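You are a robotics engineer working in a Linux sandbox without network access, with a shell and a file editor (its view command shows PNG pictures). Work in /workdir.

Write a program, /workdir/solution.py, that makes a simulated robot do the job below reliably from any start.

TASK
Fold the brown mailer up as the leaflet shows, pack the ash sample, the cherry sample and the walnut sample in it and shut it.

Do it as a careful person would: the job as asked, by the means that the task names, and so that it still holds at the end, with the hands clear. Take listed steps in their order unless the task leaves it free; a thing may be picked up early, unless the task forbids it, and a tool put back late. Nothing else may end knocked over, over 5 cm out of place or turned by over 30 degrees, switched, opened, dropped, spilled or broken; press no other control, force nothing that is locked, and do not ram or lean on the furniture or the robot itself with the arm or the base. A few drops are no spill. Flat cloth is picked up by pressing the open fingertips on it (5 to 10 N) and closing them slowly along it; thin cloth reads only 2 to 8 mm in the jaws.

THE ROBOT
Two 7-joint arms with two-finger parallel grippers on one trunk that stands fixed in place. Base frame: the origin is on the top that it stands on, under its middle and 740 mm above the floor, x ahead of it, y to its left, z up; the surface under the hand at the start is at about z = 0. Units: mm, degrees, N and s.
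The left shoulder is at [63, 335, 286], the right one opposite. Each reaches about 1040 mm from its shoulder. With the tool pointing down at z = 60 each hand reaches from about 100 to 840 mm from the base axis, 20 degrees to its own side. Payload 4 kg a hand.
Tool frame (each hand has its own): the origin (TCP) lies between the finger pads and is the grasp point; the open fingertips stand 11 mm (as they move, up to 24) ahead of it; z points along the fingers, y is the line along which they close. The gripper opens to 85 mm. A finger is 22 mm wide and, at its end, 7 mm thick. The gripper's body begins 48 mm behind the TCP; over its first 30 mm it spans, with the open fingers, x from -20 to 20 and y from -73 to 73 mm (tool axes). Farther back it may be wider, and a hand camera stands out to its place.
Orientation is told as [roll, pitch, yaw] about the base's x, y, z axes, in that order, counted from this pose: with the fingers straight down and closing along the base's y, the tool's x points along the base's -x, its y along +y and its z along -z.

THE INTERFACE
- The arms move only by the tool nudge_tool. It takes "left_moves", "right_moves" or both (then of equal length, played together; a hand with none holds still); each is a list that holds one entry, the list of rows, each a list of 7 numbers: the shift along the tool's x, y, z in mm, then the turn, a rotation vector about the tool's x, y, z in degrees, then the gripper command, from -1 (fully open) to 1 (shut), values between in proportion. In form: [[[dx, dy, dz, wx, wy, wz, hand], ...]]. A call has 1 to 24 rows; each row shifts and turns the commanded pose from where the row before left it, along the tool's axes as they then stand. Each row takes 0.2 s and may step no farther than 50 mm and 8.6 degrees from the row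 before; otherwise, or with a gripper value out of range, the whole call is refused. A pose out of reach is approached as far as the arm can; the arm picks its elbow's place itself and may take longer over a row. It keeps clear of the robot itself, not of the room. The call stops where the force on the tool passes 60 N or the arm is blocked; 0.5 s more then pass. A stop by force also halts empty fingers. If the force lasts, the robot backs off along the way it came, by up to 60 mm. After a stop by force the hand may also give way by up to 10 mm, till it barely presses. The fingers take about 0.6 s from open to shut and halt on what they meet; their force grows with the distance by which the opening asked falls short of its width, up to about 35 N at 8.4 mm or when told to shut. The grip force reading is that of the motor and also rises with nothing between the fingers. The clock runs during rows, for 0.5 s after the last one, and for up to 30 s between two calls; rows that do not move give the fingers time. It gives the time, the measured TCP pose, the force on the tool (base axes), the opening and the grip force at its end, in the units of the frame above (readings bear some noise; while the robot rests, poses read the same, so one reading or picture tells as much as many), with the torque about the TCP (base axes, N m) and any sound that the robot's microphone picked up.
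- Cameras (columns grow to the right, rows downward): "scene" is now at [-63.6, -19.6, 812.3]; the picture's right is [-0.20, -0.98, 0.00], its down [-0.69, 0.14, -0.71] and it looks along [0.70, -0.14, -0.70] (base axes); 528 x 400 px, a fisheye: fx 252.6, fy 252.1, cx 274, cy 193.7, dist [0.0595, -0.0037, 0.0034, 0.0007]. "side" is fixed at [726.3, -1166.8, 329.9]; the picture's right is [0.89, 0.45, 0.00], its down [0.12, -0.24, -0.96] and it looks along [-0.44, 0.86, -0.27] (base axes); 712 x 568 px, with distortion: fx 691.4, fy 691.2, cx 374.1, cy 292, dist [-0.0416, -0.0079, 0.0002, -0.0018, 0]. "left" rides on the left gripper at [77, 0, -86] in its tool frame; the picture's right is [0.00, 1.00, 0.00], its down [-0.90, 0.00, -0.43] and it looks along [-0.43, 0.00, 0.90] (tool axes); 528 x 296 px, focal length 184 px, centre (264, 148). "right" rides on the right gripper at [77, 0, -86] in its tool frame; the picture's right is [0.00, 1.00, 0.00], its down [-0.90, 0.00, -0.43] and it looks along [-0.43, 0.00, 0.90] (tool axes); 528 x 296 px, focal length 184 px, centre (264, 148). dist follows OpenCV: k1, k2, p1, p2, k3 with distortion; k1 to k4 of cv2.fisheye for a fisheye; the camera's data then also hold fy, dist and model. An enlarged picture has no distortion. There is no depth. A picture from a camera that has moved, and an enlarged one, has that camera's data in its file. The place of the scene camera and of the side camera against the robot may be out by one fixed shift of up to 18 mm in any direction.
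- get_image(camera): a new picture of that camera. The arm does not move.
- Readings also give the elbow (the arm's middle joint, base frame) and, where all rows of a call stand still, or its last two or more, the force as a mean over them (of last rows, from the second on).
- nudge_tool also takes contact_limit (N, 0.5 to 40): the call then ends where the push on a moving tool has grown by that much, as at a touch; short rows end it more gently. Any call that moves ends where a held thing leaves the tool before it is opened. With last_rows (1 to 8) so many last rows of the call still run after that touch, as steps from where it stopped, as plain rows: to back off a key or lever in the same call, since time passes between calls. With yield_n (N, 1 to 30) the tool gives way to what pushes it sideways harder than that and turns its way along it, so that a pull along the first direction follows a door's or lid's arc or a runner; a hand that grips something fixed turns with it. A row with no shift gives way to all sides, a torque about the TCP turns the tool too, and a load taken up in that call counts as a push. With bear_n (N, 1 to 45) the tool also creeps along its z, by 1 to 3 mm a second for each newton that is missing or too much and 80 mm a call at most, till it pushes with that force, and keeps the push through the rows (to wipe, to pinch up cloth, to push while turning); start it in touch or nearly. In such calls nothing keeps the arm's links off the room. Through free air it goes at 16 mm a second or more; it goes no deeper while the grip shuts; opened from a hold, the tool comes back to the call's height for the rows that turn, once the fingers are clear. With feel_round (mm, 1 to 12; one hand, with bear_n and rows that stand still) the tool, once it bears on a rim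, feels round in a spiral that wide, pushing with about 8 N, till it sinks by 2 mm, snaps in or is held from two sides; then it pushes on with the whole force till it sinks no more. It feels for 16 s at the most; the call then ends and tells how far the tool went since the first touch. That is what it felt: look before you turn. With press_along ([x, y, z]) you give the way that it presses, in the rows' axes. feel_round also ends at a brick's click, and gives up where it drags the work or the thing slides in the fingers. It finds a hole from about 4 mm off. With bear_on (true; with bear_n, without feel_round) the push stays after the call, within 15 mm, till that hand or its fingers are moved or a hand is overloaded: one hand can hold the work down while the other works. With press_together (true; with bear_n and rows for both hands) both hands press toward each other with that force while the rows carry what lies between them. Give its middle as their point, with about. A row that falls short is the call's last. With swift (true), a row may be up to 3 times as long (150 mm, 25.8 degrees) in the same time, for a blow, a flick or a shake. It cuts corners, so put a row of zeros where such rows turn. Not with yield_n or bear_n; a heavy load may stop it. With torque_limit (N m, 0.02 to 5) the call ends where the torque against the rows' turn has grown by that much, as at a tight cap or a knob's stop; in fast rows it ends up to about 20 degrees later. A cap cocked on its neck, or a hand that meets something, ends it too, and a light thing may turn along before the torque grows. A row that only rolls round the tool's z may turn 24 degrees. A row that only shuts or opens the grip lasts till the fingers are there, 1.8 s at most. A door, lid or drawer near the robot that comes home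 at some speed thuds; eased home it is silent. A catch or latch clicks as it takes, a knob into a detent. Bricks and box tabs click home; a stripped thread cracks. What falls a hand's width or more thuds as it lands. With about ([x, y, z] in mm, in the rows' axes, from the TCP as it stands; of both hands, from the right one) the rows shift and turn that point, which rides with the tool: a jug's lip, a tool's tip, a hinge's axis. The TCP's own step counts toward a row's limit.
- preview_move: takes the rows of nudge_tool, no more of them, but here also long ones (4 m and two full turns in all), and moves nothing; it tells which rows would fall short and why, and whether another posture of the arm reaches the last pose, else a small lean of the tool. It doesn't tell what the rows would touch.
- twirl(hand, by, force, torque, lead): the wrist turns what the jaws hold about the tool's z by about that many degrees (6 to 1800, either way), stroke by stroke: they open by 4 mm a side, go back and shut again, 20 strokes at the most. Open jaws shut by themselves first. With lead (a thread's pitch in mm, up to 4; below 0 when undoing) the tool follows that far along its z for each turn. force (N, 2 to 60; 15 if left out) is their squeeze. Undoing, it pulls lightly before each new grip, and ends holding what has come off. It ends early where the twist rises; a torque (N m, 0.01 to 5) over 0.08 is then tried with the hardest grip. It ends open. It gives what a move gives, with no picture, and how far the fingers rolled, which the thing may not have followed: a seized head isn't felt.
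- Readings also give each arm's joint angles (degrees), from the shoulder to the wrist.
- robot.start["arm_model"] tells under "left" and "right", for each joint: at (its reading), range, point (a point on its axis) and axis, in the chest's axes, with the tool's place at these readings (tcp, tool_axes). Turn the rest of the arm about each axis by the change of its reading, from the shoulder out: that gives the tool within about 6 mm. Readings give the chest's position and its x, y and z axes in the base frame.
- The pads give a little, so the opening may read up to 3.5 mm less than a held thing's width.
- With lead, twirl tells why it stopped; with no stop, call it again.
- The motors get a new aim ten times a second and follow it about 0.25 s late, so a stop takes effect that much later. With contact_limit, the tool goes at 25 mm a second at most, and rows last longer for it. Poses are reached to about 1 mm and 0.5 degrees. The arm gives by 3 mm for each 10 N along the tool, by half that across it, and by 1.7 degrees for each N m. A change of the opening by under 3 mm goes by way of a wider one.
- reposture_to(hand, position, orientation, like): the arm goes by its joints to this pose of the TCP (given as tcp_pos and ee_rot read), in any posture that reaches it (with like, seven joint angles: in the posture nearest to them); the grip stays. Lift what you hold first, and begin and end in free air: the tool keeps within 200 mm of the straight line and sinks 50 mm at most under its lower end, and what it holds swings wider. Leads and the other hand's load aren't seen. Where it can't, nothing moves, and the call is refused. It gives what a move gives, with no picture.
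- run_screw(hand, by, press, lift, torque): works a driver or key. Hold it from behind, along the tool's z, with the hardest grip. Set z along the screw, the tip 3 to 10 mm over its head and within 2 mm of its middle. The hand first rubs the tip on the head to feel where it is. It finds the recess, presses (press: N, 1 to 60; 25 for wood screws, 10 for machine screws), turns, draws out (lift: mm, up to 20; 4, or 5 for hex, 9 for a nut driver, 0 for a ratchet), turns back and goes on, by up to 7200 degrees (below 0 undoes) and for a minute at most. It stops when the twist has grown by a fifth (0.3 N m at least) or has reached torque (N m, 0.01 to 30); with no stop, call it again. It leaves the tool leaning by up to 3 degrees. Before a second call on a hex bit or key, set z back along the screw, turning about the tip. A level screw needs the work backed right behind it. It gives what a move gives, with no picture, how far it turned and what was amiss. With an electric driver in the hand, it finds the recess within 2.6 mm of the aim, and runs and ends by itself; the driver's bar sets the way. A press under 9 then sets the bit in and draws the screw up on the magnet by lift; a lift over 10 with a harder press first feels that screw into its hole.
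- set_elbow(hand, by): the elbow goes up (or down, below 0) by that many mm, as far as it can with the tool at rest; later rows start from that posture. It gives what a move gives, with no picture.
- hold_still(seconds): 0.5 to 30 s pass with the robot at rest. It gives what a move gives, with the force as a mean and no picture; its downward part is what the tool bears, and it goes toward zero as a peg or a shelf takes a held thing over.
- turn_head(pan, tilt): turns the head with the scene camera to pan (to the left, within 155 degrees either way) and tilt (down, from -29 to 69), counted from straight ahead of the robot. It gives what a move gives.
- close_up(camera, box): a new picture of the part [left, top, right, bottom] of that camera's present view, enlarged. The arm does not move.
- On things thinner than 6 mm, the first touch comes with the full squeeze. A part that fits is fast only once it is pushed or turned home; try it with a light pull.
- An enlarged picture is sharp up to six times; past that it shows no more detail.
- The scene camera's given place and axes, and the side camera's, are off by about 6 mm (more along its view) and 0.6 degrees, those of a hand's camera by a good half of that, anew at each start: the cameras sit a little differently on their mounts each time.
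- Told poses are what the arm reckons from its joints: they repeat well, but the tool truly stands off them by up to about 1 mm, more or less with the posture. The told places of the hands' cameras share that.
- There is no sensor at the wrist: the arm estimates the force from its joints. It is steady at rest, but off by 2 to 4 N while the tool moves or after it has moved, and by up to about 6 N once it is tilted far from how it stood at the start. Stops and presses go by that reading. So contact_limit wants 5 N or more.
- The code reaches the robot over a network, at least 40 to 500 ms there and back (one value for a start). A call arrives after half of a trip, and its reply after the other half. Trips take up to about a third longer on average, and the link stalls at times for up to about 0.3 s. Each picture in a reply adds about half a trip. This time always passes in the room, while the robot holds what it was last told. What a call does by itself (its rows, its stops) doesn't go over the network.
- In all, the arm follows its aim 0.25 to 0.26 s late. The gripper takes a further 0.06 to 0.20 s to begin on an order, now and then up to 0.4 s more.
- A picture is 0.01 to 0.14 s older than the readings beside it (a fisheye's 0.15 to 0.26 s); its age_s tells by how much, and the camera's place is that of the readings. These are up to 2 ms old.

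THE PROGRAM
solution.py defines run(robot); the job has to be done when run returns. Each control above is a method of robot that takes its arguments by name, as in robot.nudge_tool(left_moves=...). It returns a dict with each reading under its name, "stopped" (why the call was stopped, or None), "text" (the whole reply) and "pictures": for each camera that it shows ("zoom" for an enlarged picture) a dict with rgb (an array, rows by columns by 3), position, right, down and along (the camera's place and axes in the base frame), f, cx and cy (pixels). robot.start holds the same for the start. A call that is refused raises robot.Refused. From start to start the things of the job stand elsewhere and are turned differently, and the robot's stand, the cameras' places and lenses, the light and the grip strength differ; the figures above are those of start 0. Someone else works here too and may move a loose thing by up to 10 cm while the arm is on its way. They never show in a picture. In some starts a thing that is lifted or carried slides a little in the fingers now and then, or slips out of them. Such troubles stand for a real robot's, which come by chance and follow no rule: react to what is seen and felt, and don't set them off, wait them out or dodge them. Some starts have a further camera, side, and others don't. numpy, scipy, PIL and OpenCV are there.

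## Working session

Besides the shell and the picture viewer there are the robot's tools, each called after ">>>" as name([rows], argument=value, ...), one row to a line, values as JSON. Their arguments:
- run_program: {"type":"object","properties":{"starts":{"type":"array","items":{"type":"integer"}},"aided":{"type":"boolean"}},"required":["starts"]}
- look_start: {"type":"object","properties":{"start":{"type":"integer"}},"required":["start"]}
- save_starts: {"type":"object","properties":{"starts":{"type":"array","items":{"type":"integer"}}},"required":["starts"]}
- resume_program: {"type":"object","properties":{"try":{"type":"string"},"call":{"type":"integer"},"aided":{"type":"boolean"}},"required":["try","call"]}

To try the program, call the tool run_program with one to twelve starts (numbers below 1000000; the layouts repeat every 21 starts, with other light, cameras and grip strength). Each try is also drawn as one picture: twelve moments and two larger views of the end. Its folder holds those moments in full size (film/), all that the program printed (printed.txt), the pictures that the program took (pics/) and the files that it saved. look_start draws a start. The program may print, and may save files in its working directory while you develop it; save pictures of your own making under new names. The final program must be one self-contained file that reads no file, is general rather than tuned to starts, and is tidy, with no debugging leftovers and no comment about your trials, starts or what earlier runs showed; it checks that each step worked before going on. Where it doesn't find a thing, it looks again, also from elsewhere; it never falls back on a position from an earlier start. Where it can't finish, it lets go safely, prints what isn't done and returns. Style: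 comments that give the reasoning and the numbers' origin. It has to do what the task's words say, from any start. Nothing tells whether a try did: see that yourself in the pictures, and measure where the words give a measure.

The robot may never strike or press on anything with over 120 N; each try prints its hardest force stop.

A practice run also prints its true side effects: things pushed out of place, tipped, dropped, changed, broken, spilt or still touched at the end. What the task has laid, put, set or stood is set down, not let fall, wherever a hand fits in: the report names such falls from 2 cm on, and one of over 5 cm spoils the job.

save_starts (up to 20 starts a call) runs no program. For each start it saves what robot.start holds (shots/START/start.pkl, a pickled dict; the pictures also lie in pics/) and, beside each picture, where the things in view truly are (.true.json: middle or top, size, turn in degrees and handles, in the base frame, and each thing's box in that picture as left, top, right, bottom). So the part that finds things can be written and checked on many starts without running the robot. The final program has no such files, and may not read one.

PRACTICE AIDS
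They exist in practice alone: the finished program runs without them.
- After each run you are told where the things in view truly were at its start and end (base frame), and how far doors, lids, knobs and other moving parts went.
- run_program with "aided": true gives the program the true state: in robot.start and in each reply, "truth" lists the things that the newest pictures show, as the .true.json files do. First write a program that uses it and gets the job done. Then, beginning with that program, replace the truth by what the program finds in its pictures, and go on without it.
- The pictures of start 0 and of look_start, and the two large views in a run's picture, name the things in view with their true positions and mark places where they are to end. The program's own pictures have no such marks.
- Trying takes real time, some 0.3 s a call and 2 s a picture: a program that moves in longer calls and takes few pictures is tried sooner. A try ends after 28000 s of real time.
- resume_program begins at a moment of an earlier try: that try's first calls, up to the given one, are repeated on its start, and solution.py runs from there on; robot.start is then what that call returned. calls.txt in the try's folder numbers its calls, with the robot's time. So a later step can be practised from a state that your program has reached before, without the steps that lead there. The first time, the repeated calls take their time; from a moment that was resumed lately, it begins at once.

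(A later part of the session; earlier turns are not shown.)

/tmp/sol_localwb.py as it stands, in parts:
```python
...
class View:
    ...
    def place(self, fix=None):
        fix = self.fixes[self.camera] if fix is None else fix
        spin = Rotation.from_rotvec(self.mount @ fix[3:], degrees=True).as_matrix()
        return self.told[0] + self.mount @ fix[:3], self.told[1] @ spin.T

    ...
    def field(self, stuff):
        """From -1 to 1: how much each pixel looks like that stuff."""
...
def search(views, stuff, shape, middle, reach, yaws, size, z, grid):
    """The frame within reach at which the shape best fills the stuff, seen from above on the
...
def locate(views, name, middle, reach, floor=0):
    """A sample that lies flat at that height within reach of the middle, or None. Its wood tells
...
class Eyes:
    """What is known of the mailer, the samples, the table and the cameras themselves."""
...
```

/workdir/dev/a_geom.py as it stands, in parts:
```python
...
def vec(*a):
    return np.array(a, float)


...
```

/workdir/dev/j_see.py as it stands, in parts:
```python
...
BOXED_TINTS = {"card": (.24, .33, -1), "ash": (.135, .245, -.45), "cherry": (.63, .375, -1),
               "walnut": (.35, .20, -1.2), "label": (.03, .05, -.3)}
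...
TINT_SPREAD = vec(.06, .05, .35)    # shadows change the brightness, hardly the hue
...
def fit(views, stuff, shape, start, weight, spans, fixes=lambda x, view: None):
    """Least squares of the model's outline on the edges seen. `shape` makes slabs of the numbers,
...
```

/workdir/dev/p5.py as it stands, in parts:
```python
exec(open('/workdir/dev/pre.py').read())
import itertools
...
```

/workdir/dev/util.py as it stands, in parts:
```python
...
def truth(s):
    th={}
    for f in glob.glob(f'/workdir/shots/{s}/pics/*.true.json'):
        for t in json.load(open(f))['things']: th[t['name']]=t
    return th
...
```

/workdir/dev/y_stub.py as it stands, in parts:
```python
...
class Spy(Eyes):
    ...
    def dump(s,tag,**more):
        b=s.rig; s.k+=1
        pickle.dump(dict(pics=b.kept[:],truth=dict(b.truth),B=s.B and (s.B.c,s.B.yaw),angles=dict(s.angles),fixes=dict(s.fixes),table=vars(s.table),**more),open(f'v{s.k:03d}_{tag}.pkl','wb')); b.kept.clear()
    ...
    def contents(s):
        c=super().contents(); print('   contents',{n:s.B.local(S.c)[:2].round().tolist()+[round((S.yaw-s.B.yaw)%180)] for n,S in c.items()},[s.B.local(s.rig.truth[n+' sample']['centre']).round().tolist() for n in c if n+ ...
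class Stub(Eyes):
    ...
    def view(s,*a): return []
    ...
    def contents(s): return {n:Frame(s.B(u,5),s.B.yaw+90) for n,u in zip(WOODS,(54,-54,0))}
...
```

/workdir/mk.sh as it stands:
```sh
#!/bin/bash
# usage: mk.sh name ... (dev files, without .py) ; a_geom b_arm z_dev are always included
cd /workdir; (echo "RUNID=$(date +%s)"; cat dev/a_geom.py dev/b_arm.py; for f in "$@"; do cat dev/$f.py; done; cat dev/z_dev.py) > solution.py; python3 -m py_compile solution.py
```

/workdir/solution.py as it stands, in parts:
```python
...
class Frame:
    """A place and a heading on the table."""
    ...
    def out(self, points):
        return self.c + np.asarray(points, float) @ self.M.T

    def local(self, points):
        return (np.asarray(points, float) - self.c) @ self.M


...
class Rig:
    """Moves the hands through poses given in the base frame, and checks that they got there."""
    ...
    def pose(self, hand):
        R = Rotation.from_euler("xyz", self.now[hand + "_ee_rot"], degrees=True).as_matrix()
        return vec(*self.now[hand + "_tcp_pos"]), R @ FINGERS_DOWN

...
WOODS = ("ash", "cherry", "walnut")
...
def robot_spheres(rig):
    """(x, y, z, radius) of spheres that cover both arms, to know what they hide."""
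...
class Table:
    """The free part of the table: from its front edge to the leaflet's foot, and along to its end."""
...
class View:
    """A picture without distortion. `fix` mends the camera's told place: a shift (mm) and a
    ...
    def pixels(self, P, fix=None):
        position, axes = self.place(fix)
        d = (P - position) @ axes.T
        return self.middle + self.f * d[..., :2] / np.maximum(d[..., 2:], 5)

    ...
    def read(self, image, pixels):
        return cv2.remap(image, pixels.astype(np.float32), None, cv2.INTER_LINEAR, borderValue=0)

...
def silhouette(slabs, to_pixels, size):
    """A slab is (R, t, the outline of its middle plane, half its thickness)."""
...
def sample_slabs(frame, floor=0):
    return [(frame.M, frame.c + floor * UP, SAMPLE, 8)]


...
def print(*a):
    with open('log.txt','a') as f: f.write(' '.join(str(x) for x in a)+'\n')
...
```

View /tmp/c.png

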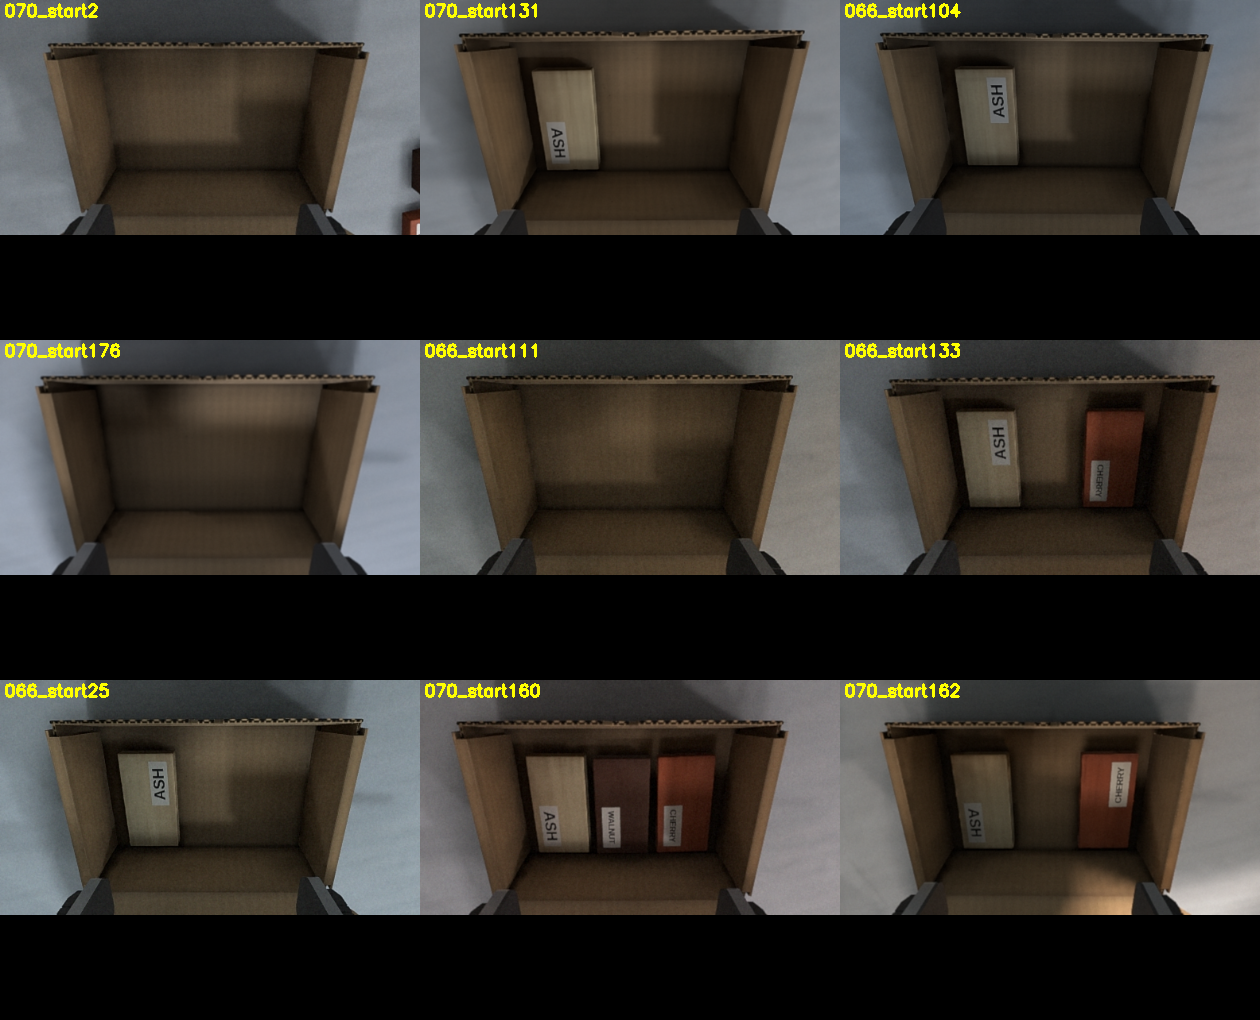

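```bash
cd /workdir; ls /tmp/*.py | head -80; cat all.sh; cat > /tmp/c2.py <<'E'
import glob,pickle,cv2,numpy as np,sys,re
src=open('/workdir/solution.py').read()
G={'RUNID':0}; exec(compile(src,'sol','exec'),G); globals().update({k:v for k,v in G.items() if k!='print' and not k.startswith('__')})
G['print']=lambda *a:None
np.set_printoptions(precision=2,suppress=True,linewidth=200)
class R: pass
def load(f):
    D=pickle.load(open(f,'rb')); p=D['pics'][-1]
    rig=Rig.__new__(Rig); rig.now=p['now']
    pic=dict(p['pic'],rgb=cv2.imdecode(np.frombuffer(p['png'],np.uint8),1))
    T=Table(**D['table']); v=View(pic,'right',rig.pose('right')[1],robot_spheres(rig),D['fixes'],T)
    return D,v,Frame(*D['B'])
if __name__=='__main__':
  for f in sorted(glob.glob('runs/0[67]*/v*_contents.pkl')):
    D,v,B=load(f)
    op=B.out([(u,w,70) for u,w in ((-93,-63),(93,-63),(93,63),(-93,63))])
    m=cv2.fillConvexPoly(np.zeros_like(v.seen),v.pixels(op).astype(np.int32),1)*v.seen>0
    t=cv2.GaussianBlur(v.tint,(0,0),1.5); o=''; allm=np.zeros(m.shape,np.uint8); R={}
    for n in WOODS:
        if n+' sample' in D['truth']:
            s=D['truth'][n+' sample']; S=Frame(s['centre'],s['yaw'])
            if abs(B.local(S.c)[:2]).max()<90:
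                k=silhouette(sample_slabs(S,3),v.pixels,v.size); allm|=cv2.dilate(k,np.ones((9,9))); R[n]=np.median(t[(cv2.erode(k,np.ones((9,9)))>0)&m],axis=0)
    bot=cv2.fillConvexPoly(np.zeros_like(v.seen),v.pixels(B.out([(u,w,3) for u,w in ((-93,-60),(93,-60),(93,60),(-93,60))])).astype(np.int32),1)>0
    wall=np.median(t[m&~bot&(allm==0)],axis=0); c=t[m&bot&(allm==0)]; lit=np.median(c[c[:,2]>np.percentile(c[:,2],80)],axis=0)
    if f.split('/')[1]!=globals().get('last') or len(R)==3: print(f[5:-13],'wall',wall,'lit',lit-wall,*[f'{n} {R[n]-wall}' for n in R])
    last=f.split('/')[1]
E
python3 /tmp/c2.py | awk '!s[$1]++' | cut -c1-200 | head -70
```

```text
/tmp/a.py
/tmp/before_comments.py
/tmp/chain.py
/tmp/cont.py
/tmp/e1.py
/tmp/e2.py
/tmp/e3.py
/tmp/e4.py
/tmp/ears.py
/tmp/hashdry.py
/tmp/keep.py
/tmp/ov.py
/tmp/qa.py
/tmp/qb.py
/tmp/qc.py
/tmp/qd.py
/tmp/reg.py
/tmp/s1.py
/tmp/s2.py
/tmp/s3.py
/tmp/sol.py
/tmp/sol_062.py
/tmp/sol_localwb.py
/tmp/t.py
/tmp/t1.py
/tmp/t2.py
/tmp/t3.py
/tmp/t4.py
/tmp/tv.py
/tmp/wb.py
/tmp/y_stub_plain.py
/tmp/z.py
#!/bin/bash
cd /workdir; ./mk.sh c_blank h_model d_steer f_prim g_fold i_shut j_see k_job y_stub
061_start1/v040 wall [ 0.27  0.36 -0.92] lit [-0.05 -0.06  0.42] ash [-0.12 -0.12  0.78]
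061_start1/v055 wall [ 0.26  0.36 -0.97] lit [-0.04 -0.06 -0.07] ash [-0.13 -0.12  0.8 ] cherry [ 0.37  0.05 -0.1 ] walnut [ 0.08 -0.18 -0.05]
061_start1/v056 wall [ 0.27  0.36 -0.98] lit [-0.05 -0.06 -0.07] ash [-0.12 -0.11  0.81] cherry [ 0.37  0.05 -0.11] walnut [ 0.1  -0.15 -0.05]
061_start11/v038 wall [ 0.27  0.38 -1.33] lit [-0.06 -0.12  0.83] ash [-0.15 -0.14  0.52]
061_start11/v048 wall [ 0.28  0.39 -1.4 ] lit [-0.08 -0.14  0.69] ash [-0.16 -0.15  0.54] cherry [ 0.35 -0.02  0.47] walnut [ 0.04 -0.23 -0.07]
061_start11/v049 wall [ 0.28  0.38 -1.38] lit [-0.08 -0.14  0.68] ash [-0.16 -0.14  0.53] cherry [ 0.34 -0.02  0.46] walnut [ 0.04 -0.22 -0.07]
061_start12/v038 wall [ 0.27  0.4  -1.08] lit [-0.07 -0.13  0.57] ash [-0.18 -0.21  0.89]
061_start12/v048 wall [ 0.25  0.36 -1.13] lit [-0.05 -0.12  0.14] ash [-0.17 -0.17  0.92] cherry [0.37 0.01 0.05] walnut [ 0.07 -0.21 -0.01]
061_start12/v049 wall [ 0.26  0.36 -1.14] lit [-0.06 -0.12  0.15] ash [-0.17 -0.17  0.93] cherry [0.38 0.02 0.04] walnut [ 0.07 -0.21 -0.01]
061_start13/v042 wall [ 0.27  0.39 -1.06] lit [-0.06 -0.11  0.56] ash [-0.14 -0.16  0.83]
061_start13/v052 wall [ 0.27  0.36 -1.11] lit [-0.05 -0.08  0.09] ash [-0.14 -0.13  0.84] cherry [ 0.34 -0.01  0.22] walnut [ 0.06 -0.21  0.15]
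061_start13/v053 wall [ 0.27  0.36 -1.11] lit [-0.05 -0.09  0.09] ash [-0.14 -0.13  0.85] cherry [ 0.35 -0.01  0.22] walnut [ 0.06 -0.21  0.15]
061_start14/v041 wall [ 0.26  0.38 -1.03] lit [-0.05 -0.09  0.51] ash [-0.13 -0.14  0.85]
061_start14/v053 wall [ 0.26  0.35 -1.1 ] lit [-0.04 -0.08 -0.01] ash [-0.17 -0.16  0.89] cherry [0.36 0.03 0.1 ] walnut [ 0.07 -0.2   0.04]
061_start14/v054 wall [ 0.25  0.34 -1.09] lit [-0.04 -0.07 -0.01] ash [-0.17 -0.16  0.88] cherry [0.36 0.02 0.1 ] walnut [ 0.06 -0.2   0.04]
061_start15/v040 wall [ 0.26  0.37 -1.  ] lit [-0.05 -0.1   0.53] ash [-0.17 -0.18  0.85]
061_start15/v050 wall [ 0.26  0.36 -1.04] lit [-0.05 -0.1   0.11] ash [-0.14 -0.14  0.86] cherry [ 0.35 -0.01 -0.12] walnut [ 0.07 -0.2  -0.05]
061_start15/v051 wall [ 0.25  0.35 -1.03] lit [-0.05 -0.1   0.11] ash [-0.16 -0.16  0.85] cherry [ 0.35 -0.   -0.12] walnut [ 0.08 -0.19 -0.04]
061_start18/v046 wall [ 0.25  0.34 -1.02] lit [-0.04 -0.06  0.47] ash [-0.16 -0.15  0.74]
061_start18/v056 wall [ 0.25  0.33 -1.06] lit [-0.04 -0.07 -0.  ] ash [-0.16 -0.14  0.78] cherry [0.35 0.   0.24] walnut [ 0.06 -0.19  0.02]
061_start18/v057 wall [ 0.25  0.33 -1.05] lit [-0.04 -0.07  0.  ] ash [-0.16 -0.14  0.78] cherry [0.35 0.   0.24] walnut [ 0.07 -0.19  0.02]
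061_start4/v033 wall [ 0.27  0.39 -1.11] lit [-0.08 -0.12  0.5 ] ash [-0.15 -0.15  0.66]
061_start4/v043 wall [ 0.27  0.36 -1.14] lit [-0.08 -0.11  0.18] ash [-0.15 -0.13  0.65] cherry [ 0.34  0.02 -0.18] walnut [ 0.05 -0.21  0.01]
061_start4/v044 wall [ 0.27  0.35 -1.13] lit [-0.08 -0.11  0.18] ash [-0.19 -0.17  0.65] cherry [ 0.33 -0.   -0.18] walnut [ 0.05 -0.21  0.01]
061_start5/v039 wall [ 0.26  0.36 -1.05] lit [-0.05 -0.08  0.45] ash [-0.13 -0.13  0.74]
061_start5/v049 wall [ 0.26  0.34 -1.1 ] lit [-0.05 -0.08  0.18] ash [-0.13 -0.12  0.75] cherry [ 0.38  0.05 -0.11] walnut [ 0.07 -0.19 -0.02]
061_start5/v050 wall [ 0.26  0.34 -1.1 ] lit [-0.05 -0.08  0.18] ash [-0.14 -0.12  0.75] cherry [ 0.38  0.05 -0.12] walnut [ 0.07 -0.19 -0.02]
061_start6/v037 wall [ 0.25  0.36 -1.03] lit [ 0.01 -0.03  0.41] ash [-0.09 -0.1   0.78]
061_start6/v052 wall [ 0.25  0.36 -1.07] lit [ 0.01 -0.03 -0.04] ash [-0.09 -0.09  0.81] cherry [0.38 0.03 0.02] walnut [ 0.12 -0.16 -0.07]
061_start6/v053 wall [ 0.26  0.36 -1.08] lit [ 0.01 -0.03 -0.04] ash [-0.1  -0.1   0.82] cherry [0.38 0.03 0.03] walnut [ 0.12 -0.16 -0.07]
061_start7/v037 wall [ 0.26  0.38 -1.14] lit [-0.05 -0.1   0.54] ash [-0.17 -0.19  0.66]
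061_start7/v047 wall [ 0.26  0.35 -1.18] lit [-0.05 -0.1   0.26] ash [-0.17 -0.17  0.68] cherry [ 0.35 -0.01  0.21] walnut [ 0.06 -0.2  -0.13]
061_start7/v048 wall [ 0.26  0.36 -1.19] lit [-0.05 -0.1   0.27] ash [-0.17 -0.17  0.68] cherry [ 0.35 -0.01  0.21] walnut [ 0.06 -0.2  -0.13]
061_start8/v035 wall [ 0.27  0.38 -1.16] lit [-0.07 -0.1   0.52] ash [-0.14 -0.14  0.54]
061_start8/v045 wall [ 0.28  0.38 -1.22] lit [-0.08 -0.12  0.16] ash [-0.15 -0.14  0.53] cherry [ 0.35 -0.01  0.29] walnut [ 0.05 -0.22 -0.05]
061_start8/v046 wall [ 0.27  0.37 -1.21] lit [-0.08 -0.12  0.15] ash [-0.14 -0.13  0.52] cherry [ 0.34 -0.01  0.28] walnut [ 0.05 -0.22 -0.05]
066_start104/v035 wall [ 0.25  0.36 -1.01] lit [-0.05 -0.09  0.52] ash [-0.16 -0.17  0.83]
066_start104/v045 wall [ 0.25  0.34 -1.06] lit [-0.04 -0.08  0.08] ash [-0.16 -0.15  0.87] cherry [ 0.35 -0.01  0.07] walnut [ 0.08 -0.19 -0.02]
066_start111/v038 wall [ 0.26  0.37 -1.  ] lit [-0.05 -0.09  0.46]
066_start133/v033 wall [ 0.24  0.35 -0.91] lit [-0.05 -0.09  0.55] ash [-0.16 -0.16  0.84]
066_start133/v043 wall [ 0.25  0.35 -0.99] lit [-0.04 -0.08  0.01] ash [-0.16 -0.16  0.91] cherry [0.39 0.02 0.14] walnut [ 0.08 -0.2   0.  ]
066_start143/v031 wall [ 0.27  0.41 -1.11] lit [-0.06 -0.13  0.54] ash [-0.15 -0.19  0.84]
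066_start143/v041 wall [ 0.26  0.38 -1.15] lit [-0.04 -0.1  -0.03] ash [-0.15 -0.17  0.86] cherry [0.38 0.02 0.19] walnut [ 0.07 -0.22  0.07]
066_start146/v037 wall [ 0.26  0.38 -1.14] lit [-0.06 -0.11  0.77] ash [-0.13 -0.14  0.59]
066_start146/v047 wall [ 0.26  0.37 -1.2 ] lit [-0.07 -0.13  0.44] ash [-0.14 -0.13  0.6 ] cherry [ 0.32 -0.05  0.49] walnut [ 0.05 -0.23  0.19]
066_start158/v038 wall [ 0.27  0.39 -1.04] lit [-0.   -0.05  0.49] ash [-0.09 -0.11  0.83]
066_start158/v048 wall [ 0.27  0.38 -1.09] lit [ 0.01 -0.04  0.07] ash [-0.09 -0.1   0.81] cherry [ 0.37  0.03 -0.07] walnut [ 0.13 -0.17 -0.07]
066_start25/v036 wall [ 0.27  0.38 -1.09] lit [-0.07 -0.12  0.53] ash [-0.17 -0.19  0.73]
066_start25/v046 wall [ 0.27  0.36 -1.14] lit [-0.07 -0.11  0.2 ] ash [-0.17 -0.17  0.78] cherry [ 0.33 -0.04  0.16] walnut [ 0.07 -0.22  0.02]
067_start111/v035 wall [ 0.26  0.37 -1.  ] lit [-0.04 -0.08  0.43]
067_start111/v050 wall [ 0.26  0.37 -1.06] lit [-0.03 -0.08 -0.01] ash [-0.13 -0.13  0.77] cherry [ 0.35  0.   -0.03] walnut [ 0.09 -0.2  -0.04]
067_start124/v039 wall [ 0.25  0.36 -0.97] lit [0.05 0.01 0.52] ash [-0.07 -0.07  0.74]
067_start124/v049 wall [ 0.25  0.34 -1.04] lit [0.06 0.02 0.23] ash [-0.06 -0.06  0.78] cherry [0.41 0.04 0.16] walnut [ 0.17 -0.14 -0.13]
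067_start140/v055 wall [ 0.27  0.38 -1.13] lit [-0.06 -0.1   0.46] ash [-0.14 -0.14  0.77]
067_start140/v065 wall [ 0.26  0.36 -1.19] lit [-0.06 -0.11  0.15] ash [-0.17 -0.16  0.82] cherry [0.39 0.04 0.14] walnut [ 0.08 -0.19 -0.  ]
067_start6/v034 wall [ 0.25  0.36 -1.02] lit [ 0.01 -0.03  0.44] ash [-0.09 -0.09  0.77]
067_start6/v049 wall [ 0.25  0.35 -1.06] lit [ 0.01 -0.02  0.03] ash [-0.09 -0.09  0.79] cherry [ 0.38  0.03 -0.04] walnut [ 0.12 -0.16 -0.  ]
067_start9/v038 wall [ 0.27  0.38 -1.2 ] lit [-0.06 -0.1   0.66] ash [-0.14 -0.14  0.61]
067_start9/v048 wall [ 0.26  0.35 -1.24] lit [-0.06 -0.1   0.39] ash [-0.18 -0.17  0.66] cherry [ 0.34 -0.02  0.34] walnut [ 0.05 -0.2  -0.1 ]
069_start111/v010 wall [ 0.27  0.39 -1.05] lit [-0.05 -0.1   0.52] ash [-0.12 -0.14  0.76]
069_start111/v025 wall [ 0.25  0.36 -1.06] lit [-0.03 -0.08  0.01] ash [-0.16 -0.18  0.72] cherry [ 0.35 -0.01  0.08] walnut [ 0.08 -0.21  0.03]
070_start131/v038 wall [ 0.26  0.39 -1.01] lit [-0.07 -0.12  0.61] ash [-0.17 -0.19  0.92]
070_start131/v048 wall [ 0.26  0.36 -1.05] lit [-0.07 -0.12  0.14] ash [-0.17 -0.16  0.93] cherry [ 0.34 -0.02 -0.05] walnut [ 0.06 -0.22  0.14]
070_start160/v038 wall [ 0.26  0.38 -1.04] lit [-0.06 -0.1   0.51] ash [-0.14 -0.15  0.82]
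070_start160/v048 wall [ 0.26  0.35 -1.09] lit [-0.06 -0.1   0.16] ash [-0.18 -0.16  0.88] cherry [0.38 0.03 0.13] walnut [ 0.08 -0.19  0.01]
070_start162/v044 wall [ 0.25  0.36 -1.24] lit [ 0.05 -0.01  0.57] ash [-0.14 -0.15  0.55]
070_start162/v054 wall [ 0.24  0.34 -1.25] lit [0.06 0.   0.17] ash [-0.13 -0.13  0.52] cherry [0.41 0.04 0.31] walnut [ 0.12 -0.18 -0.07]
070_start169/v038 wall [ 0.27  0.38 -1.28] lit [-0.06 -0.11  0.71] ash [-0.18 -0.19  0.52]
070_start169/v048 wall [ 0.27  0.36 -1.34] lit [-0.06 -0.11  0.43] ash [-0.18 -0.18  0.57] cherry [ 0.32 -0.04  0.2 ] walnut [ 0.06 -0.22  0.13]
070_start172/v039 wall [ 0.26  0.36 -1.1 ] lit [-0.05 -0.1   0.55] ash [-0.17 -0.18  0.67]
```

```bash
cd /workdir; cat > /tmp/c3.py <<'E'
import sys; sys.path.insert(0,'/tmp')
from c2 import *
from multiprocessing import Pool
import itertools
files=[]
for d in sorted(glob.glob('runs/0[67]*')):
    fs=sorted(glob.glob(d+'/v*_contents.pkl'))
    for f in fs:
        D=pickle.load(open(f,'rb')); B=Frame(*D['B'])
        ins=[n for n in WOODS if n+' sample' in D['truth'] and abs(B.local(D['truth'][n+' sample']['centre'])[:2]).max()<90]
        if len(ins)<=1: files.append((f,len(ins)))
opts=[dict(ash=(.135,.245,-.45)),dict(ash=(.12,.22,-.4),lit=(.23,.31,-.45)),dict(ash=(.12,.22,-.4),lit=(.21,.29,-.5)),dict(ash=(.13,.23,-.35),lit=(.24,.31,-.5)),dict(ash=(.11,.21,-.4),lit=(.25,.32,-.5))]
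def job(a):
    f,k=a; D,v,B=load(f); op=B.out([(u,w,70) for u,w in ((-93,-63),(93,-63),(93,63),(-93,63))])
    v.tint=cv2.GaussianBlur(v.tint,(0,0),1.5); v.over_table=cv2.fillConvexPoly(np.zeros_like(v.seen),v.pixels(op).astype(np.int32),1); o=[]
    for opt in opts:
        v.tints={**BOXED_TINTS,**opt}; v.fields={}
        shape=partial(sample_slabs,floor=3); S,sure=search([v],'ash',shape,B.c,80,range(0,180,6),55,19,2)
        x,_,share,_=fit([v],'ash',lambda x:shape(Frame(x,x[2])),np.r_[S.c[:2],S.yaw],np.diag(vec(6,6,10)**-2),(7,4,2.5))
        F=Frame(x,x[2]) if share>.5 else S
        m=silhouette(shape(F),v.pixels,v.size)>0; w=v.tint[...,:2].sum(2)[m]
        o.append('%.2f/%.2f e%4.1f'%(sure,share,np.linalg.norm(F.c[:2]-D['truth']['ash sample']['centre'][:2]) if k else 0))
    return f'{f[5:-13]:20s} {k} '+' | '.join(o)+' L %.2f %.2f'%(np.percentile(w,6),np.median(w))
with Pool(8) as p: print('\n'.join(sorted(p.map(job,files),key=lambda s:s[21])))
E
nproc; time python3 /tmp/c3.py
```

```text
2
066_start111/v038    0 0.37/0.25 e 0.0 | 0.09/0.00 e 0.0 | 0.09/0.00 e 0.0 | 0.10/0.00 e 0.0 | 0.09/0.00 e 0.0 L -0.02 -0.00
067_start111/v035    0 0.25/0.25 e 0.0 | 0.10/0.00 e 0.0 | 0.10/0.00 e 0.0 | 0.11/0.00 e 0.0 | 0.10/0.00 e 0.0 L -0.02 -0.00
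070_start176/v034    0 0.34/0.33 e 0.0 | 0.13/0.00 e 0.0 | 0.13/0.00 e 0.0 | 0.13/0.00 e 0.0 | 0.13/0.00 e 0.0 L -0.01 -0.00
070_start2/v045      0 0.47/0.44 e 0.0 | -0.00/0.00 e 0.0 | -0.00/0.00 e 0.0 | -0.00/0.00 e 0.0 | -0.00/0.00 e 0.0 L -0.01 -0.00
070_start2/v047      0 0.49/0.47 e 0.0 | -0.01/0.08 e 0.0 | -0.01/0.08 e 0.0 | -0.01/0.08 e 0.0 | -0.01/0.00 e 0.0 L -0.01 -0.00
070_start2/v049      0 0.45/0.47 e 0.0 | -0.00/0.00 e 0.0 | -0.00/0.00 e 0.0 | -0.00/0.00 e 0.0 | -0.00/0.00 e 0.0 L -0.01 -0.00
070_start2/v051      0 0.47/0.47 e 0.0 | -0.01/0.00 e 0.0 | -0.01/0.00 e 0.0 | -0.01/0.00 e 0.0 | -0.01/0.00 e 0.0 L -0.01 0.00
070_start2/v053      0 0.44/0.31 e 0.0 | -0.02/0.00 e 0.0 | -0.02/0.00 e 0.0 | -0.02/0.00 e 0.0 | -0.02/0.00 e 0.0 L -0.01 -0.00
061_start1/v040      1 0.81/0.81 e 3.6 | 0.72/0.47 e 1.0 | 0.66/0.36 e 1.0 | 0.78/0.67 e 4.1 | 0.74/0.47 e 1.0 L 0.14 0.39
061_start1/v044      1 0.82/0.81 e 3.5 | 0.72/0.53 e 5.2 | 0.65/0.39 e 2.7 | 0.78/0.72 e 4.4 | 0.72/0.61 e 5.0 L 0.14 0.40
061_start11/v038     1 0.76/0.53 e 4.1 | 0.61/0.42 e 2.0 | 0.50/0.39 e 2.0 | 0.57/0.42 e 2.0 | 0.64/0.42 e 2.0 L 0.13 0.36
061_start12/v038     1 0.61/0.42 e 3.0 | 0.74/0.75 e 3.7 | 0.74/0.75 e 3.6 | 0.74/0.72 e 3.3 | 0.75/0.75 e 3.7 L 0.01 0.29
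061_start13/v042     1 0.79/0.78 e 4.6 | 0.73/0.58 e 5.6 | 0.65/0.44 e 4.6 | 0.77/0.67 e 5.0 | 0.74/0.53 e 5.6 L 0.15 0.37
061_start14/v041     1 0.80/0.81 e 2.6 | 0.77/0.61 e 3.6 | 0.73/0.44 e 3.9 | 0.79/0.72 e 3.2 | 0.77/0.64 e 3.6 L 0.14 0.37
061_start15/v040     1 0.56/0.31 e22.8 | 0.80/0.78 e 4.1 | 0.80/0.75 e 4.1 | 0.80/0.75 e 4.1 | 0.81/0.78 e 4.1 L 0.02 0.31
061_start18/v046     1 0.77/0.81 e 4.7 | 0.80/0.78 e 5.1 | 0.79/0.75 e 5.2 | 0.79/0.81 e 5.0 | 0.80/0.75 e 5.1 L 0.02 0.30
061_start4/v033      1 0.77/0.75 e 4.1 | 0.72/0.75 e 4.7 | 0.67/0.44 e 2.2 | 0.72/0.69 e 4.7 | 0.72/0.72 e 4.7 L 0.13 0.37
061_start5/v039      1 0.79/0.78 e 4.1 | 0.76/0.56 e 4.4 | 0.73/0.44 e 3.7 | 0.77/0.69 e 4.4 | 0.76/0.58 e 4.9 L 0.13 0.36
061_start6/v037      1 0.80/0.78 e 5.0 | 0.56/0.28 e 1.7 | 0.15/0.11 e 1.7 | 0.64/0.36 e 1.7 | 0.57/0.33 e 1.7 L 0.17 0.43
061_start6/v041      1 0.80/0.78 e 4.0 | 0.57/0.36 e 1.7 | 0.16/0.22 e 1.7 | 0.67/0.39 e 1.7 | 0.57/0.33 e 1.7 L 0.17 0.43
061_start7/v037      1 0.79/0.81 e 4.2 | 0.79/0.78 e 4.4 | 0.77/0.78 e 4.7 | 0.78/0.78 e 4.3 | 0.79/0.78 e 4.4 L 0.01 0.29
061_start8/v035      1 0.78/0.78 e 3.4 | 0.66/0.44 e 1.6 | 0.57/0.44 e 1.6 | 0.65/0.47 e 1.6 | 0.68/0.44 e 1.6 L 0.17 0.38
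066_start104/v035    1 0.58/0.36 e21.9 | 0.78/0.78 e 3.3 | 0.78/0.78 e 3.5 | 0.78/0.78 e 3.3 | 0.79/0.78 e 3.4 L 0.02 0.29
066_start133/v033    1 0.59/0.42 e 3.4 | 0.69/0.50 e 3.3 | 0.73/0.61 e 4.7 | 0.70/0.53 e 2.6 | 0.69/0.50 e 3.3 L 0.01 0.28
066_start143/v031    1 0.80/0.75 e 3.7 | 0.76/0.58 e 4.4 | 0.71/0.53 e 4.3 | 0.77/0.72 e 4.2 | 0.76/0.58 e 4.5 L 0.15 0.36
066_start146/v037    1 0.75/0.78 e 4.8 | 0.72/0.69 e 5.6 | 0.68/0.44 e 1.2 | 0.72/0.67 e 5.4 | 0.72/0.69 e 5.4 L 0.12 0.36
066_start158/v038    1 0.77/0.56 e 5.2 | 0.10/0.25 e 3.9 | 0.19/0.00 e117.7 | 0.31/0.36 e 3.9 | 0.23/0.28 e 3.9 L 0.23 0.46
066_start25/v036     1 0.64/0.44 e 2.1 | 0.76/0.78 e 4.9 | 0.75/0.75 e 4.8 | 0.75/0.75 e 4.9 | 0.76/0.78 e 4.9 L 0.02 0.29
067_start111/v040    1 0.80/0.81 e 2.8 | 0.73/0.72 e 3.3 | 0.66/0.42 e 1.0 | 0.75/0.75 e 3.3 | 0.73/0.72 e 3.5 L 0.13 0.39
067_start124/v039    1 0.76/0.47 e 2.3 | 0.13/0.22 e 6.7 | 0.16/0.00 e114.3 | 0.20/0.22 e 6.7 | 0.13/0.22 e 6.7 L 0.22 0.47
067_start140/v055    1 0.80/0.75 e 4.7 | 0.74/0.47 e 3.1 | 0.67/0.44 e 3.1 | 0.75/0.44 e 3.1 | 0.74/0.44 e 3.1 L 0.14 0.37
067_start6/v034      1 0.81/0.81 e 4.5 | 0.56/0.31 e 3.2 | 0.18/0.17 e 3.2 | 0.68/0.28 e 3.2 | 0.58/0.33 e 3.2 L 0.17 0.42
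067_start6/v038      1 0.80/0.78 e 5.6 | 0.55/0.25 e 3.3 | 0.13/0.14 e 3.3 | 0.64/0.39 e 3.3 | 0.55/0.31 e 3.3 L 0.17 0.43
067_start9/v038      1 0.80/0.78 e 4.4 | 0.74/0.56 e 5.3 | 0.70/0.44 e 3.9 | 0.74/0.69 e 5.1 | 0.74/0.67 e 5.1 L 0.12 0.36
069_start111/v010    1 0.79/0.78 e 1.7 | 0.68/0.42 e 2.2 | 0.62/0.36 e 2.2 | 0.72/0.61 e 3.1 | 0.68/0.44 e 2.2 L 0.13 0.39
069_start111/v014    1 0.79/0.75 e 1.8 | 0.69/0.61 e 3.5 | 0.64/0.39 e 2.1 | 0.72/0.67 e 3.0 | 0.69/0.58 e 3.5 L 0.14 0.39
070_start131/v038    1 0.57/0.25 e24.7 | 0.80/0.78 e 4.7 | 0.80/0.78 e 4.6 | 0.80/0.78 e 4.5 | 0.80/0.78 e 4.7 L 0.02 0.31
070_start160/v038    1 0.78/0.78 e 4.1 | 0.77/0.72 e 4.6 | 0.74/0.50 e 4.2 | 0.78/0.72 e 4.3 | 0.78/0.72 e 4.7 L 0.14 0.35
070_start162/v044    1 0.72/0.61 e 1.2 | 0.58/0.44 e 6.3 | 0.54/0.36 e 6.3 | 0.57/0.42 e 6.3 | 0.59/0.53 e 1.1 L 0.02 0.35
070_start169/v038    1 0.80/0.81 e 4.0 | 0.78/0.69 e 4.6 | 0.77/0.61 e 4.7 | 0.77/0.67 e 4.6 | 0.79/0.75 e 4.6 L 0.01 0.28
070_start172/v039    1 0.70/0.64 e 2.9 | 0.78/0.78 e 3.3 | 0.77/0.78 e 3.2 | 0.78/0.75 e 3.3 | 0.78/0.78 e 3.4 L 0.01 0.28
070_start176/v040    1 0.75/0.81 e 3.4 | 0.81/0.81 e 3.7 | 0.78/0.69 e 4.3 | 0.79/0.81 e 3.8 | 0.81/0.81 e 3.9 L 0.02 0.29
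real	0m6.437s
user	0m11.320s
sys	0m0.926s
```

```bash
cd /workdir; cat > /tmp/c4.py <<'E'
import sys; sys.path.insert(0,'/tmp')
from c2 import *
from multiprocessing import Pool
files=[]
for d in sorted(glob.glob('runs/0[67]*')):
    for f in sorted(glob.glob(d+'/v*_contents.pkl')):
        D=pickle.load(open(f,'rb')); B=Frame(*D['B'])
        ins=[n for n in WOODS if n+' sample' in D['truth'] and abs(B.local(D['truth'][n+' sample']['centre'])[:2]).max()<90]
        if len(ins)<=1: files.append((f,len(ins)))
def job(a):
    f,k=a; D,v,B=load(f); op=B.out([(u,w,70) for u,w in ((-93,-63),(93,-63),(93,63),(-93,63))])
    t0=v.tint; v.over_table=cv2.fillConvexPoly(np.zeros_like(v.seen),v.pixels(op).astype(np.int32),1); o=[]
    px=v.f/np.linalg.norm(v.place()[0]-B.c)
    for wv,sg in (((-1.5,-1.5,1.5),5),((-3,-3,1),5),((0,0,2),5),((-1.5,-1.5,1.5),8)):
        n=cv2.GaussianBlur(t0,(0,0),1)@np.float32(wv)
        v.fields={'ash':np.clip(4*(n-cv2.GaussianBlur(n,(0,0),sg*px)),-1,1).astype(np.float32)}
        shape=partial(sample_slabs,floor=3); S,sure=search([v],'ash',shape,B.c,80,range(0,180,6),55,19,2)
        x,_,share,_=fit([v],'ash',lambda x:shape(Frame(x,x[2])),np.r_[S.c[:2],S.yaw],np.diag(vec(6,6,10)**-2),(7,4,2.5))
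        F=Frame(x,x[2]) if share>.5 else S
        o.append('%.2f/%.2f e%4.1f'%(sure,share,np.linalg.norm(F.c[:2]-D['truth']['ash sample']['centre'][:2]) if k else 0))
    return f'{f[5:-13]:20s} {k} '+' | '.join(o)
with Pool(2) as p: print('\n'.join(sorted(p.map(job,files),key=lambda s:s[21])))
E
time python3 /tmp/c4.py
```

```text
066_start111/v038    0 0.18/0.42 e 0.0 | 0.16/0.39 e 0.0 | 0.20/0.50 e 0.0 | 0.26/0.44 e 0.0
067_start111/v035    0 0.20/0.50 e 0.0 | 0.18/0.42 e 0.0 | 0.21/0.50 e 0.0 | 0.27/0.47 e 0.0
070_start176/v034    0 0.22/0.50 e 0.0 | 0.20/0.50 e 0.0 | 0.23/0.50 e 0.0 | 0.30/0.50 e 0.0
070_start2/v045      0 0.22/0.50 e 0.0 | 0.19/0.50 e 0.0 | 0.22/0.50 e 0.0 | 0.29/0.47 e 0.0
070_start2/v047      0 0.21/0.50 e 0.0 | 0.20/0.47 e 0.0 | 0.22/0.50 e 0.0 | 0.29/0.47 e 0.0
070_start2/v049      0 0.22/0.53 e 0.0 | 0.20/0.56 e 0.0 | 0.23/0.50 e 0.0 | 0.29/0.53 e 0.0
070_start2/v051      0 0.21/0.53 e 0.0 | 0.20/0.50 e 0.0 | 0.22/0.50 e 0.0 | 0.28/0.47 e 0.0
070_start2/v053      0 0.20/0.50 e 0.0 | 0.18/0.47 e 0.0 | 0.21/0.50 e 0.0 | 0.27/0.44 e 0.0
061_start1/v040      1 0.48/0.83 e 2.0 | 0.44/0.83 e 2.1 | 0.51/0.83 e 1.9 | 0.66/0.83 e 2.0
061_start1/v044      1 0.49/0.83 e 2.3 | 0.45/0.83 e 2.4 | 0.52/0.83 e 2.1 | 0.66/0.83 e 2.4
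061_start11/v038     1 0.50/1.00 e 1.1 | 0.47/1.00 e 1.1 | 0.51/1.00 e 1.1 | 0.66/1.00 e 1.6
061_start12/v038     1 0.53/1.00 e 1.8 | 0.50/0.97 e 2.0 | 0.56/1.00 e 1.7 | 0.70/0.83 e 2.2
061_start13/v042     1 0.50/0.83 e 3.6 | 0.48/0.83 e 3.7 | 0.51/0.83 e 3.4 | 0.66/0.83 e 3.7
061_start14/v041     1 0.50/0.83 e 1.7 | 0.49/0.83 e 1.8 | 0.51/0.83 e 1.6 | 0.67/0.83 e 1.9
061_start15/v040     1 0.51/0.83 e 2.4 | 0.50/0.83 e 2.5 | 0.52/0.83 e 2.3 | 0.67/0.83 e 2.5
061_start18/v046     1 0.46/0.83 e 3.5 | 0.44/0.83 e 3.6 | 0.48/0.83 e 3.2 | 0.65/0.83 e 3.5
061_start4/v033      1 0.47/0.83 e 3.1 | 0.44/0.83 e 3.4 | 0.49/0.83 e 3.0 | 0.64/0.83 e 3.3
061_start5/v039      1 0.51/0.83 e 2.4 | 0.49/0.83 e 2.6 | 0.52/0.83 e 2.3 | 0.67/0.83 e 2.6
061_start6/v037      1 0.50/0.89 e 2.0 | 0.46/0.86 e 2.1 | 0.54/0.92 e 1.9 | 0.69/0.83 e 2.3
061_start6/v041      1 0.50/1.00 e 1.2 | 0.46/0.97 e 1.3 | 0.54/1.00 e 1.2 | 0.69/0.94 e 1.5
061_start7/v037      1 0.49/0.83 e 2.8 | 0.47/0.83 e 3.3 | 0.51/1.00 e 2.3 | 0.67/0.83 e 3.2
061_start8/v035      1 0.47/0.83 e 2.3 | 0.45/0.83 e 2.4 | 0.49/0.83 e 2.2 | 0.64/0.83 e 2.3
066_start104/v035    1 0.51/0.83 e 1.9 | 0.49/0.83 e 2.4 | 0.54/1.00 e 1.6 | 0.68/0.83 e 2.3
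066_start133/v033    1 0.50/0.83 e 3.2 | 0.46/0.83 e 3.3 | 0.52/0.83 e 3.1 | 0.66/0.83 e 3.4
066_start143/v031    1 0.51/0.97 e 2.3 | 0.49/0.83 e 2.6 | 0.52/1.00 e 2.2 | 0.67/0.83 e 2.7
066_start146/v037    1 0.50/0.83 e 3.8 | 0.48/0.83 e 3.9 | 0.52/0.83 e 3.7 | 0.67/0.83 e 3.9
066_start158/v038    1 0.51/1.00 e 1.5 | 0.49/1.00 e 1.6 | 0.52/1.00 e 1.4 | 0.68/0.89 e 1.8
066_start25/v036     1 0.50/0.83 e 3.6 | 0.47/0.81 e 3.8 | 0.52/0.83 e 3.5 | 0.68/0.83 e 3.8
067_start111/v040    1 0.48/0.83 e 1.6 | 0.45/0.83 e 1.8 | 0.51/0.83 e 1.3 | 0.66/0.83 e 1.7
067_start124/v039    1 0.49/0.83 e 3.9 | 0.45/0.83 e 4.4 | 0.53/0.83 e 3.8 | 0.67/0.83 e 4.3
067_start140/v055    1 0.50/1.00 e 3.3 | 0.48/0.89 e 3.7 | 0.52/1.00 e 3.2 | 0.66/0.83 e 3.7
067_start6/v034      1 0.50/1.00 e 1.8 | 0.46/1.00 e 1.8 | 0.54/0.92 e 1.7 | 0.68/0.83 e 2.4
067_start6/v038      1 0.50/0.83 e 2.7 | 0.46/0.83 e 2.4 | 0.53/0.83 e 2.4 | 0.68/0.83 e 2.9
067_start9/v038      1 0.49/0.83 e 2.9 | 0.46/0.83 e 2.8 | 0.51/0.83 e 2.9 | 0.67/0.83 e 3.0
069_start111/v010    1 0.47/0.97 e 0.5 | 0.43/0.83 e 0.7 | 0.51/1.00 e 0.9 | 0.66/0.83 e 0.6
069_start111/v014    1 0.47/0.83 e 1.0 | 0.42/0.83 e 1.2 | 0.50/0.83 e 0.9 | 0.65/0.83 e 1.0
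070_start131/v038    1 0.51/0.83 e 3.1 | 0.50/0.83 e 3.1 | 0.53/0.83 e 3.0 | 0.68/0.83 e 3.2
070_start160/v038    1 0.50/0.83 e 2.7 | 0.49/0.83 e 2.8 | 0.52/0.83 e 2.5 | 0.67/0.83 e 3.0
070_start162/v044    1 0.53/0.83 e 3.5 | 0.47/0.86 e 3.6 | 0.54/0.83 e 3.2 | 0.70/0.83 e 3.6
070_start169/v038    1 0.49/0.89 e 0.5 | 0.47/0.86 e 0.5 | 0.51/1.00 e 1.4 | 0.67/0.83 e 2.5
070_start172/v039    1 0.49/0.86 e 1.6 | 0.46/0.83 e 1.9 | 0.51/0.89 e 1.6 | 0.67/0.83 e 2.1
070_start176/v040    1 0.42/1.00 e 0.9 | 0.40/1.00 e 1.0 | 0.43/1.00 e 0.8 | 0.64/0.94 e 1.0
real	0m2.657s
user	0m4.540s
sys	0m0.066s
```

```bash
cd /workdir; cp /tmp/y_stub_plain.py dev/y_stub.py; cat > /tmp/sub.py <<'E'
def sub(f,a,b):
    f='/workdir/dev/'+f+'.py'; s=open(f).read(); assert s.count(a)==1,(f,s.count(a),a); open(f,'w').write(s.replace(a,b))
E
python3 - <<'E'
import sys; sys.path.insert(0,'/tmp')
from sub import sub
sub('j_see','''    def contents(self):
        """{name: place} of the samples that lie in the open box, seen from above it."""''','''    def boxed(self, name):
        """Where a sample lies in the open box, seen from above it, or None."""''')
sub('j_see','''        return {name: S for name in WOODS if (S := locate(views, name, self.B.c, 80, 3))}''','''            # Where light falls on the bottom, that is as pale as ash. But such a patch has soft
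            # rims, so the ash, which goes in first, is told by being paler than the 8 mm round it.
            pale, px_a_mm = view.tint @ np.float32([-1, -1, 1]), view.f / view.place()[0][2]
            view.fields["ash"] = np.clip(6 * (pale - cv2.GaussianBlur(pale, (0, 0), 8 * px_a_mm)), -1, 1)
        return locate(views, name, self.B.c, 80, 3)''')
sub('k_job','eyes.contents().get(name)','eyes.boxed(name)')
sub('y_stub','''    def contents(s):
        c=super().contents(); print('   contents',{n:s.B.local(S.c)[:2].round().tolist()+[round((S.yaw-s.B.yaw)%180)] for n,S in c.items()},[s.B.local(s.rig.truth[n+' sample']['centre']).round().tolist() for n in c if n+' sample' in s.rig.truth]); s.dump('contents'); return c''','''    def boxed(s,n):
        S=super().boxed(n); print('   contents',n,S and s.B.local(S.c)[:2].round().tolist()+[round((S.yaw-s.B.yaw)%180)],n+' sample' in s.rig.truth and s.B.local(s.rig.truth[n+' sample']['centre']).round().tolist()); s.dump('contents'); return S''')
sub('y_stub','''    def contents(s): return {n:Frame(s.B(u,5),s.B.yaw+90) for n,u in zip(WOODS,(54,-54,0))}''','''    def boxed(s,n): return Frame(s.B(dict(zip(WOODS,(54,-54,0)))[n],5),s.B.yaw+90)''')
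E
cp dev/y_stub.py /tmp/y_stub_plain.py; ./all.sh; cat > /tmp/c5.py <<'E'
import sys; sys.path.insert(0,'/tmp')
from c2 import *
res={}
G['print']=lambda *a: res.__setitem__('p',a[-1])
for d in sorted(glob.glob('runs/0[67]*')):
    for f in sorted(glob.glob(d+'/v*_contents.pkl')):
        D,v,B=load(f)
        ins=[n for n in WOODS if n+' sample' in D['truth'] and abs(B.local(D['truth'][n+' sample']['centre'])[:2]).max()<90]
        e=Eyes.__new__(Eyes); e.B=B
        for n,pos in ([(WOODS[len(ins)-1],1)] if ins else [])+([(WOODS[len(ins)],0)] if len(ins)<3 else []):
            v=load(f)[1]; e.view=lambda *a:[v]; S=e.boxed(n); sure=float(res['p'].split()[1])
            res.setdefault((n,pos),[]).append((sure,np.linalg.norm(S.c[:2]-D['truth'][n+' sample']['centre'][:2]) if S and pos else 0))
for k,a in res.items():
    if k!='p': a=np.array(a); print(k,len(a),a.min(0),a.max(0))
E
python3 /tmp/c5.py
```

```text
('ash', 1) 34 [0.65 0.57] [0.72 4.47]
('cherry', 0) 34 [0.02 0.  ] [0.27 0.  ]
('cherry', 1) 30 [0.83 0.19] [0.92 2.24]
('walnut', 0) 30 [0.04 0.  ] [0.29 0.  ]
('walnut', 1) 42 [0.63 0.76] [ 0.82 33.33]
('ash', 0) 8 [0.27 0.  ] [0.3 0. ]
```

```bash
cd /workdir; sed -i "s|            res.setdefault((n,pos)|            if S and pos and np.linalg.norm(S.c[:2]-D['truth'][n+' sample']['centre'][:2])>4.5: print(f,n,res['p'],B.local(S.c),S.yaw-B.yaw,B.local(D['truth'][n+' sample']['centre']),D['truth'][n+' sample']['yaw']-B.yaw)\n            res.setdefault((n,pos)|" /tmp/c5.py; python3 /tmp/c5.py
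```

```text
runs/061_start1/v055_contents.pkl walnut sure 0.75 share 0.50 [-5.06  7.38  0.  ] -82.99704880239199 [ 0.02  5.83 11.  ] -269.997048802392
runs/061_start13/v053_contents.pkl walnut sure 0.67 share 0.56 [3.09 7.24 0.  ] -95.51200914881696 [-0.88  4.56 11.  ] -269.8153624450477
runs/061_start14/v053_contents.pkl walnut sure 0.71 share 0.56 [-7.24  2.57  0.  ] -88.07993047495793 [-0.59  0.23 11.  ] -269.9075076505194
runs/061_start18/v056_contents.pkl walnut sure 0.64 share 0.47 [-18.6   28.46   0.  ] -4.7566267503176505 [ 0.04  0.83 11.  ] -269.75662675031765
runs/061_start7/v047_contents.pkl walnut sure 0.68 share 0.56 [-6.06  5.47  0.  ] -90.26606872908411 [ 0.48  2.49 11.  ] -90.18140410422859
runs/061_start7/v048_contents.pkl walnut sure 0.68 share 0.56 [-6.48  5.38  0.  ] -87.52861086504336 [ 0.48  2.49 11.  ] -90.18140410422859
runs/066_start133/v043_contents.pkl walnut sure 0.63 share 0.47 [-4.28  4.66  0.  ] -82.98065039951405 [ 0.71  1.29 11.  ] -89.98065039951405
runs/066_start143/v041_contents.pkl walnut sure 0.67 share 0.44 [-6.98  3.91  0.  ] -83.29745111849763 [-0.45  0.68 11.  ] -271.29745111849763
runs/066_start25/v046_contents.pkl walnut sure 0.73 share 0.61 [-5.25  9.31  0.  ] -84.50510790082456 [ 0.26  7.98 11.  ] -269.0195892709637
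runs/067_start111/v050_contents.pkl walnut sure 0.69 share 0.47 [-7.81  6.55  0.  ] -82.6700132234165 [-1.2   7.31 11.  ] -269.6700132234165
runs/067_start124/v049_contents.pkl walnut sure 0.67 share 0.53 [2.54 7.06 0.  ] -91.7262725052702 [ 0.11  2.84 11.  ] -89.61996111931637
runs/067_start140/v065_contents.pkl walnut sure 0.68 share 0.56 [-5.61  6.69  0.  ] -85.70275985812773 [-0.63  2.29 11.  ] -270.62829531709156
runs/067_start9/v048_contents.pkl walnut sure 0.76 share 0.67 [3.93 9.51 0.  ] -91.53687836062346 [-0.19  6.26 11.  ] -89.91404619081425
runs/069_start111/v025_contents.pkl walnut sure 0.67 share 0.39 [-6.03  5.63  0.  ] -76.99803842673145 [ 0.6   6.84 11.  ] -269.99803842673145
runs/070_start160/v048_contents.pkl walnut sure 0.68 share 0.50 [-4.1   9.12  0.  ] -82.89913849474266 [ 0.34  7.68 11.  ] -269.89913849474266
runs/070_start162/v054_contents.pkl walnut sure 0.76 share 0.86 [-0.67  6.47  0.  ] -89.45582563981802 [-0.03  1.66 11.  ] -270.25257995595905
runs/070_start169/v048_contents.pkl walnut sure 0.67 share 0.58 [-11.28   7.88   0.  ] -89.78029807757275 [-0.4   5.12 11.  ] -270.1986647781377
('ash', 1) 34 [0.65 0.57] [0.72 4.47]
('cherry', 0) 34 [0.02 0.  ] [0.27 0.  ]
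('cherry', 1) 30 [0.83 0.19] [0.92 2.24]
('walnut', 0) 30 [0.04 0.  ] [0.29 0.  ]
('walnut', 1) 42 [0.63 0.76] [ 0.82 33.33]
('ash', 0) 8 [0.27 0.  ] [0.3 0. ]
```

```bash
cd /workdir; cat > /tmp/c6.py <<'E'
import sys; sys.path.insert(0,'/tmp')
from c2 import *
rows=[]
for f in ('061_start18/v056','069_start111/v025','070_start169/v048','070_start162/v054'):
    D,v,B=load('runs/'+f+'_contents.pkl'); e=Eyes.__new__(Eyes); e.B=B; e.view=lambda *a:[v]; S=e.boxed('walnut')
    im=cv2.imdecode(np.frombuffer(D['pics'][-1]['png'],np.uint8),1)[...,::-1]
    odds={k:np.exp(-np.linalg.norm((v.tint-t)/TINT_SPREAD,axis=2)) for k,t in v.tints.items()}
    g=lambda a:np.dstack([(a*255).clip(0,255).astype(np.uint8)]*3)
    rows.append(np.hstack([cv2.resize(x,(420,236)) for x in (im,g(odds['walnut']/sum(odds.values())),g(v.field('walnut')/2+.5))]))
cv2.imwrite('/tmp/c.png',np.vstack(rows))
E
python3 /tmp/c6.py
```

```text
(no output)
```

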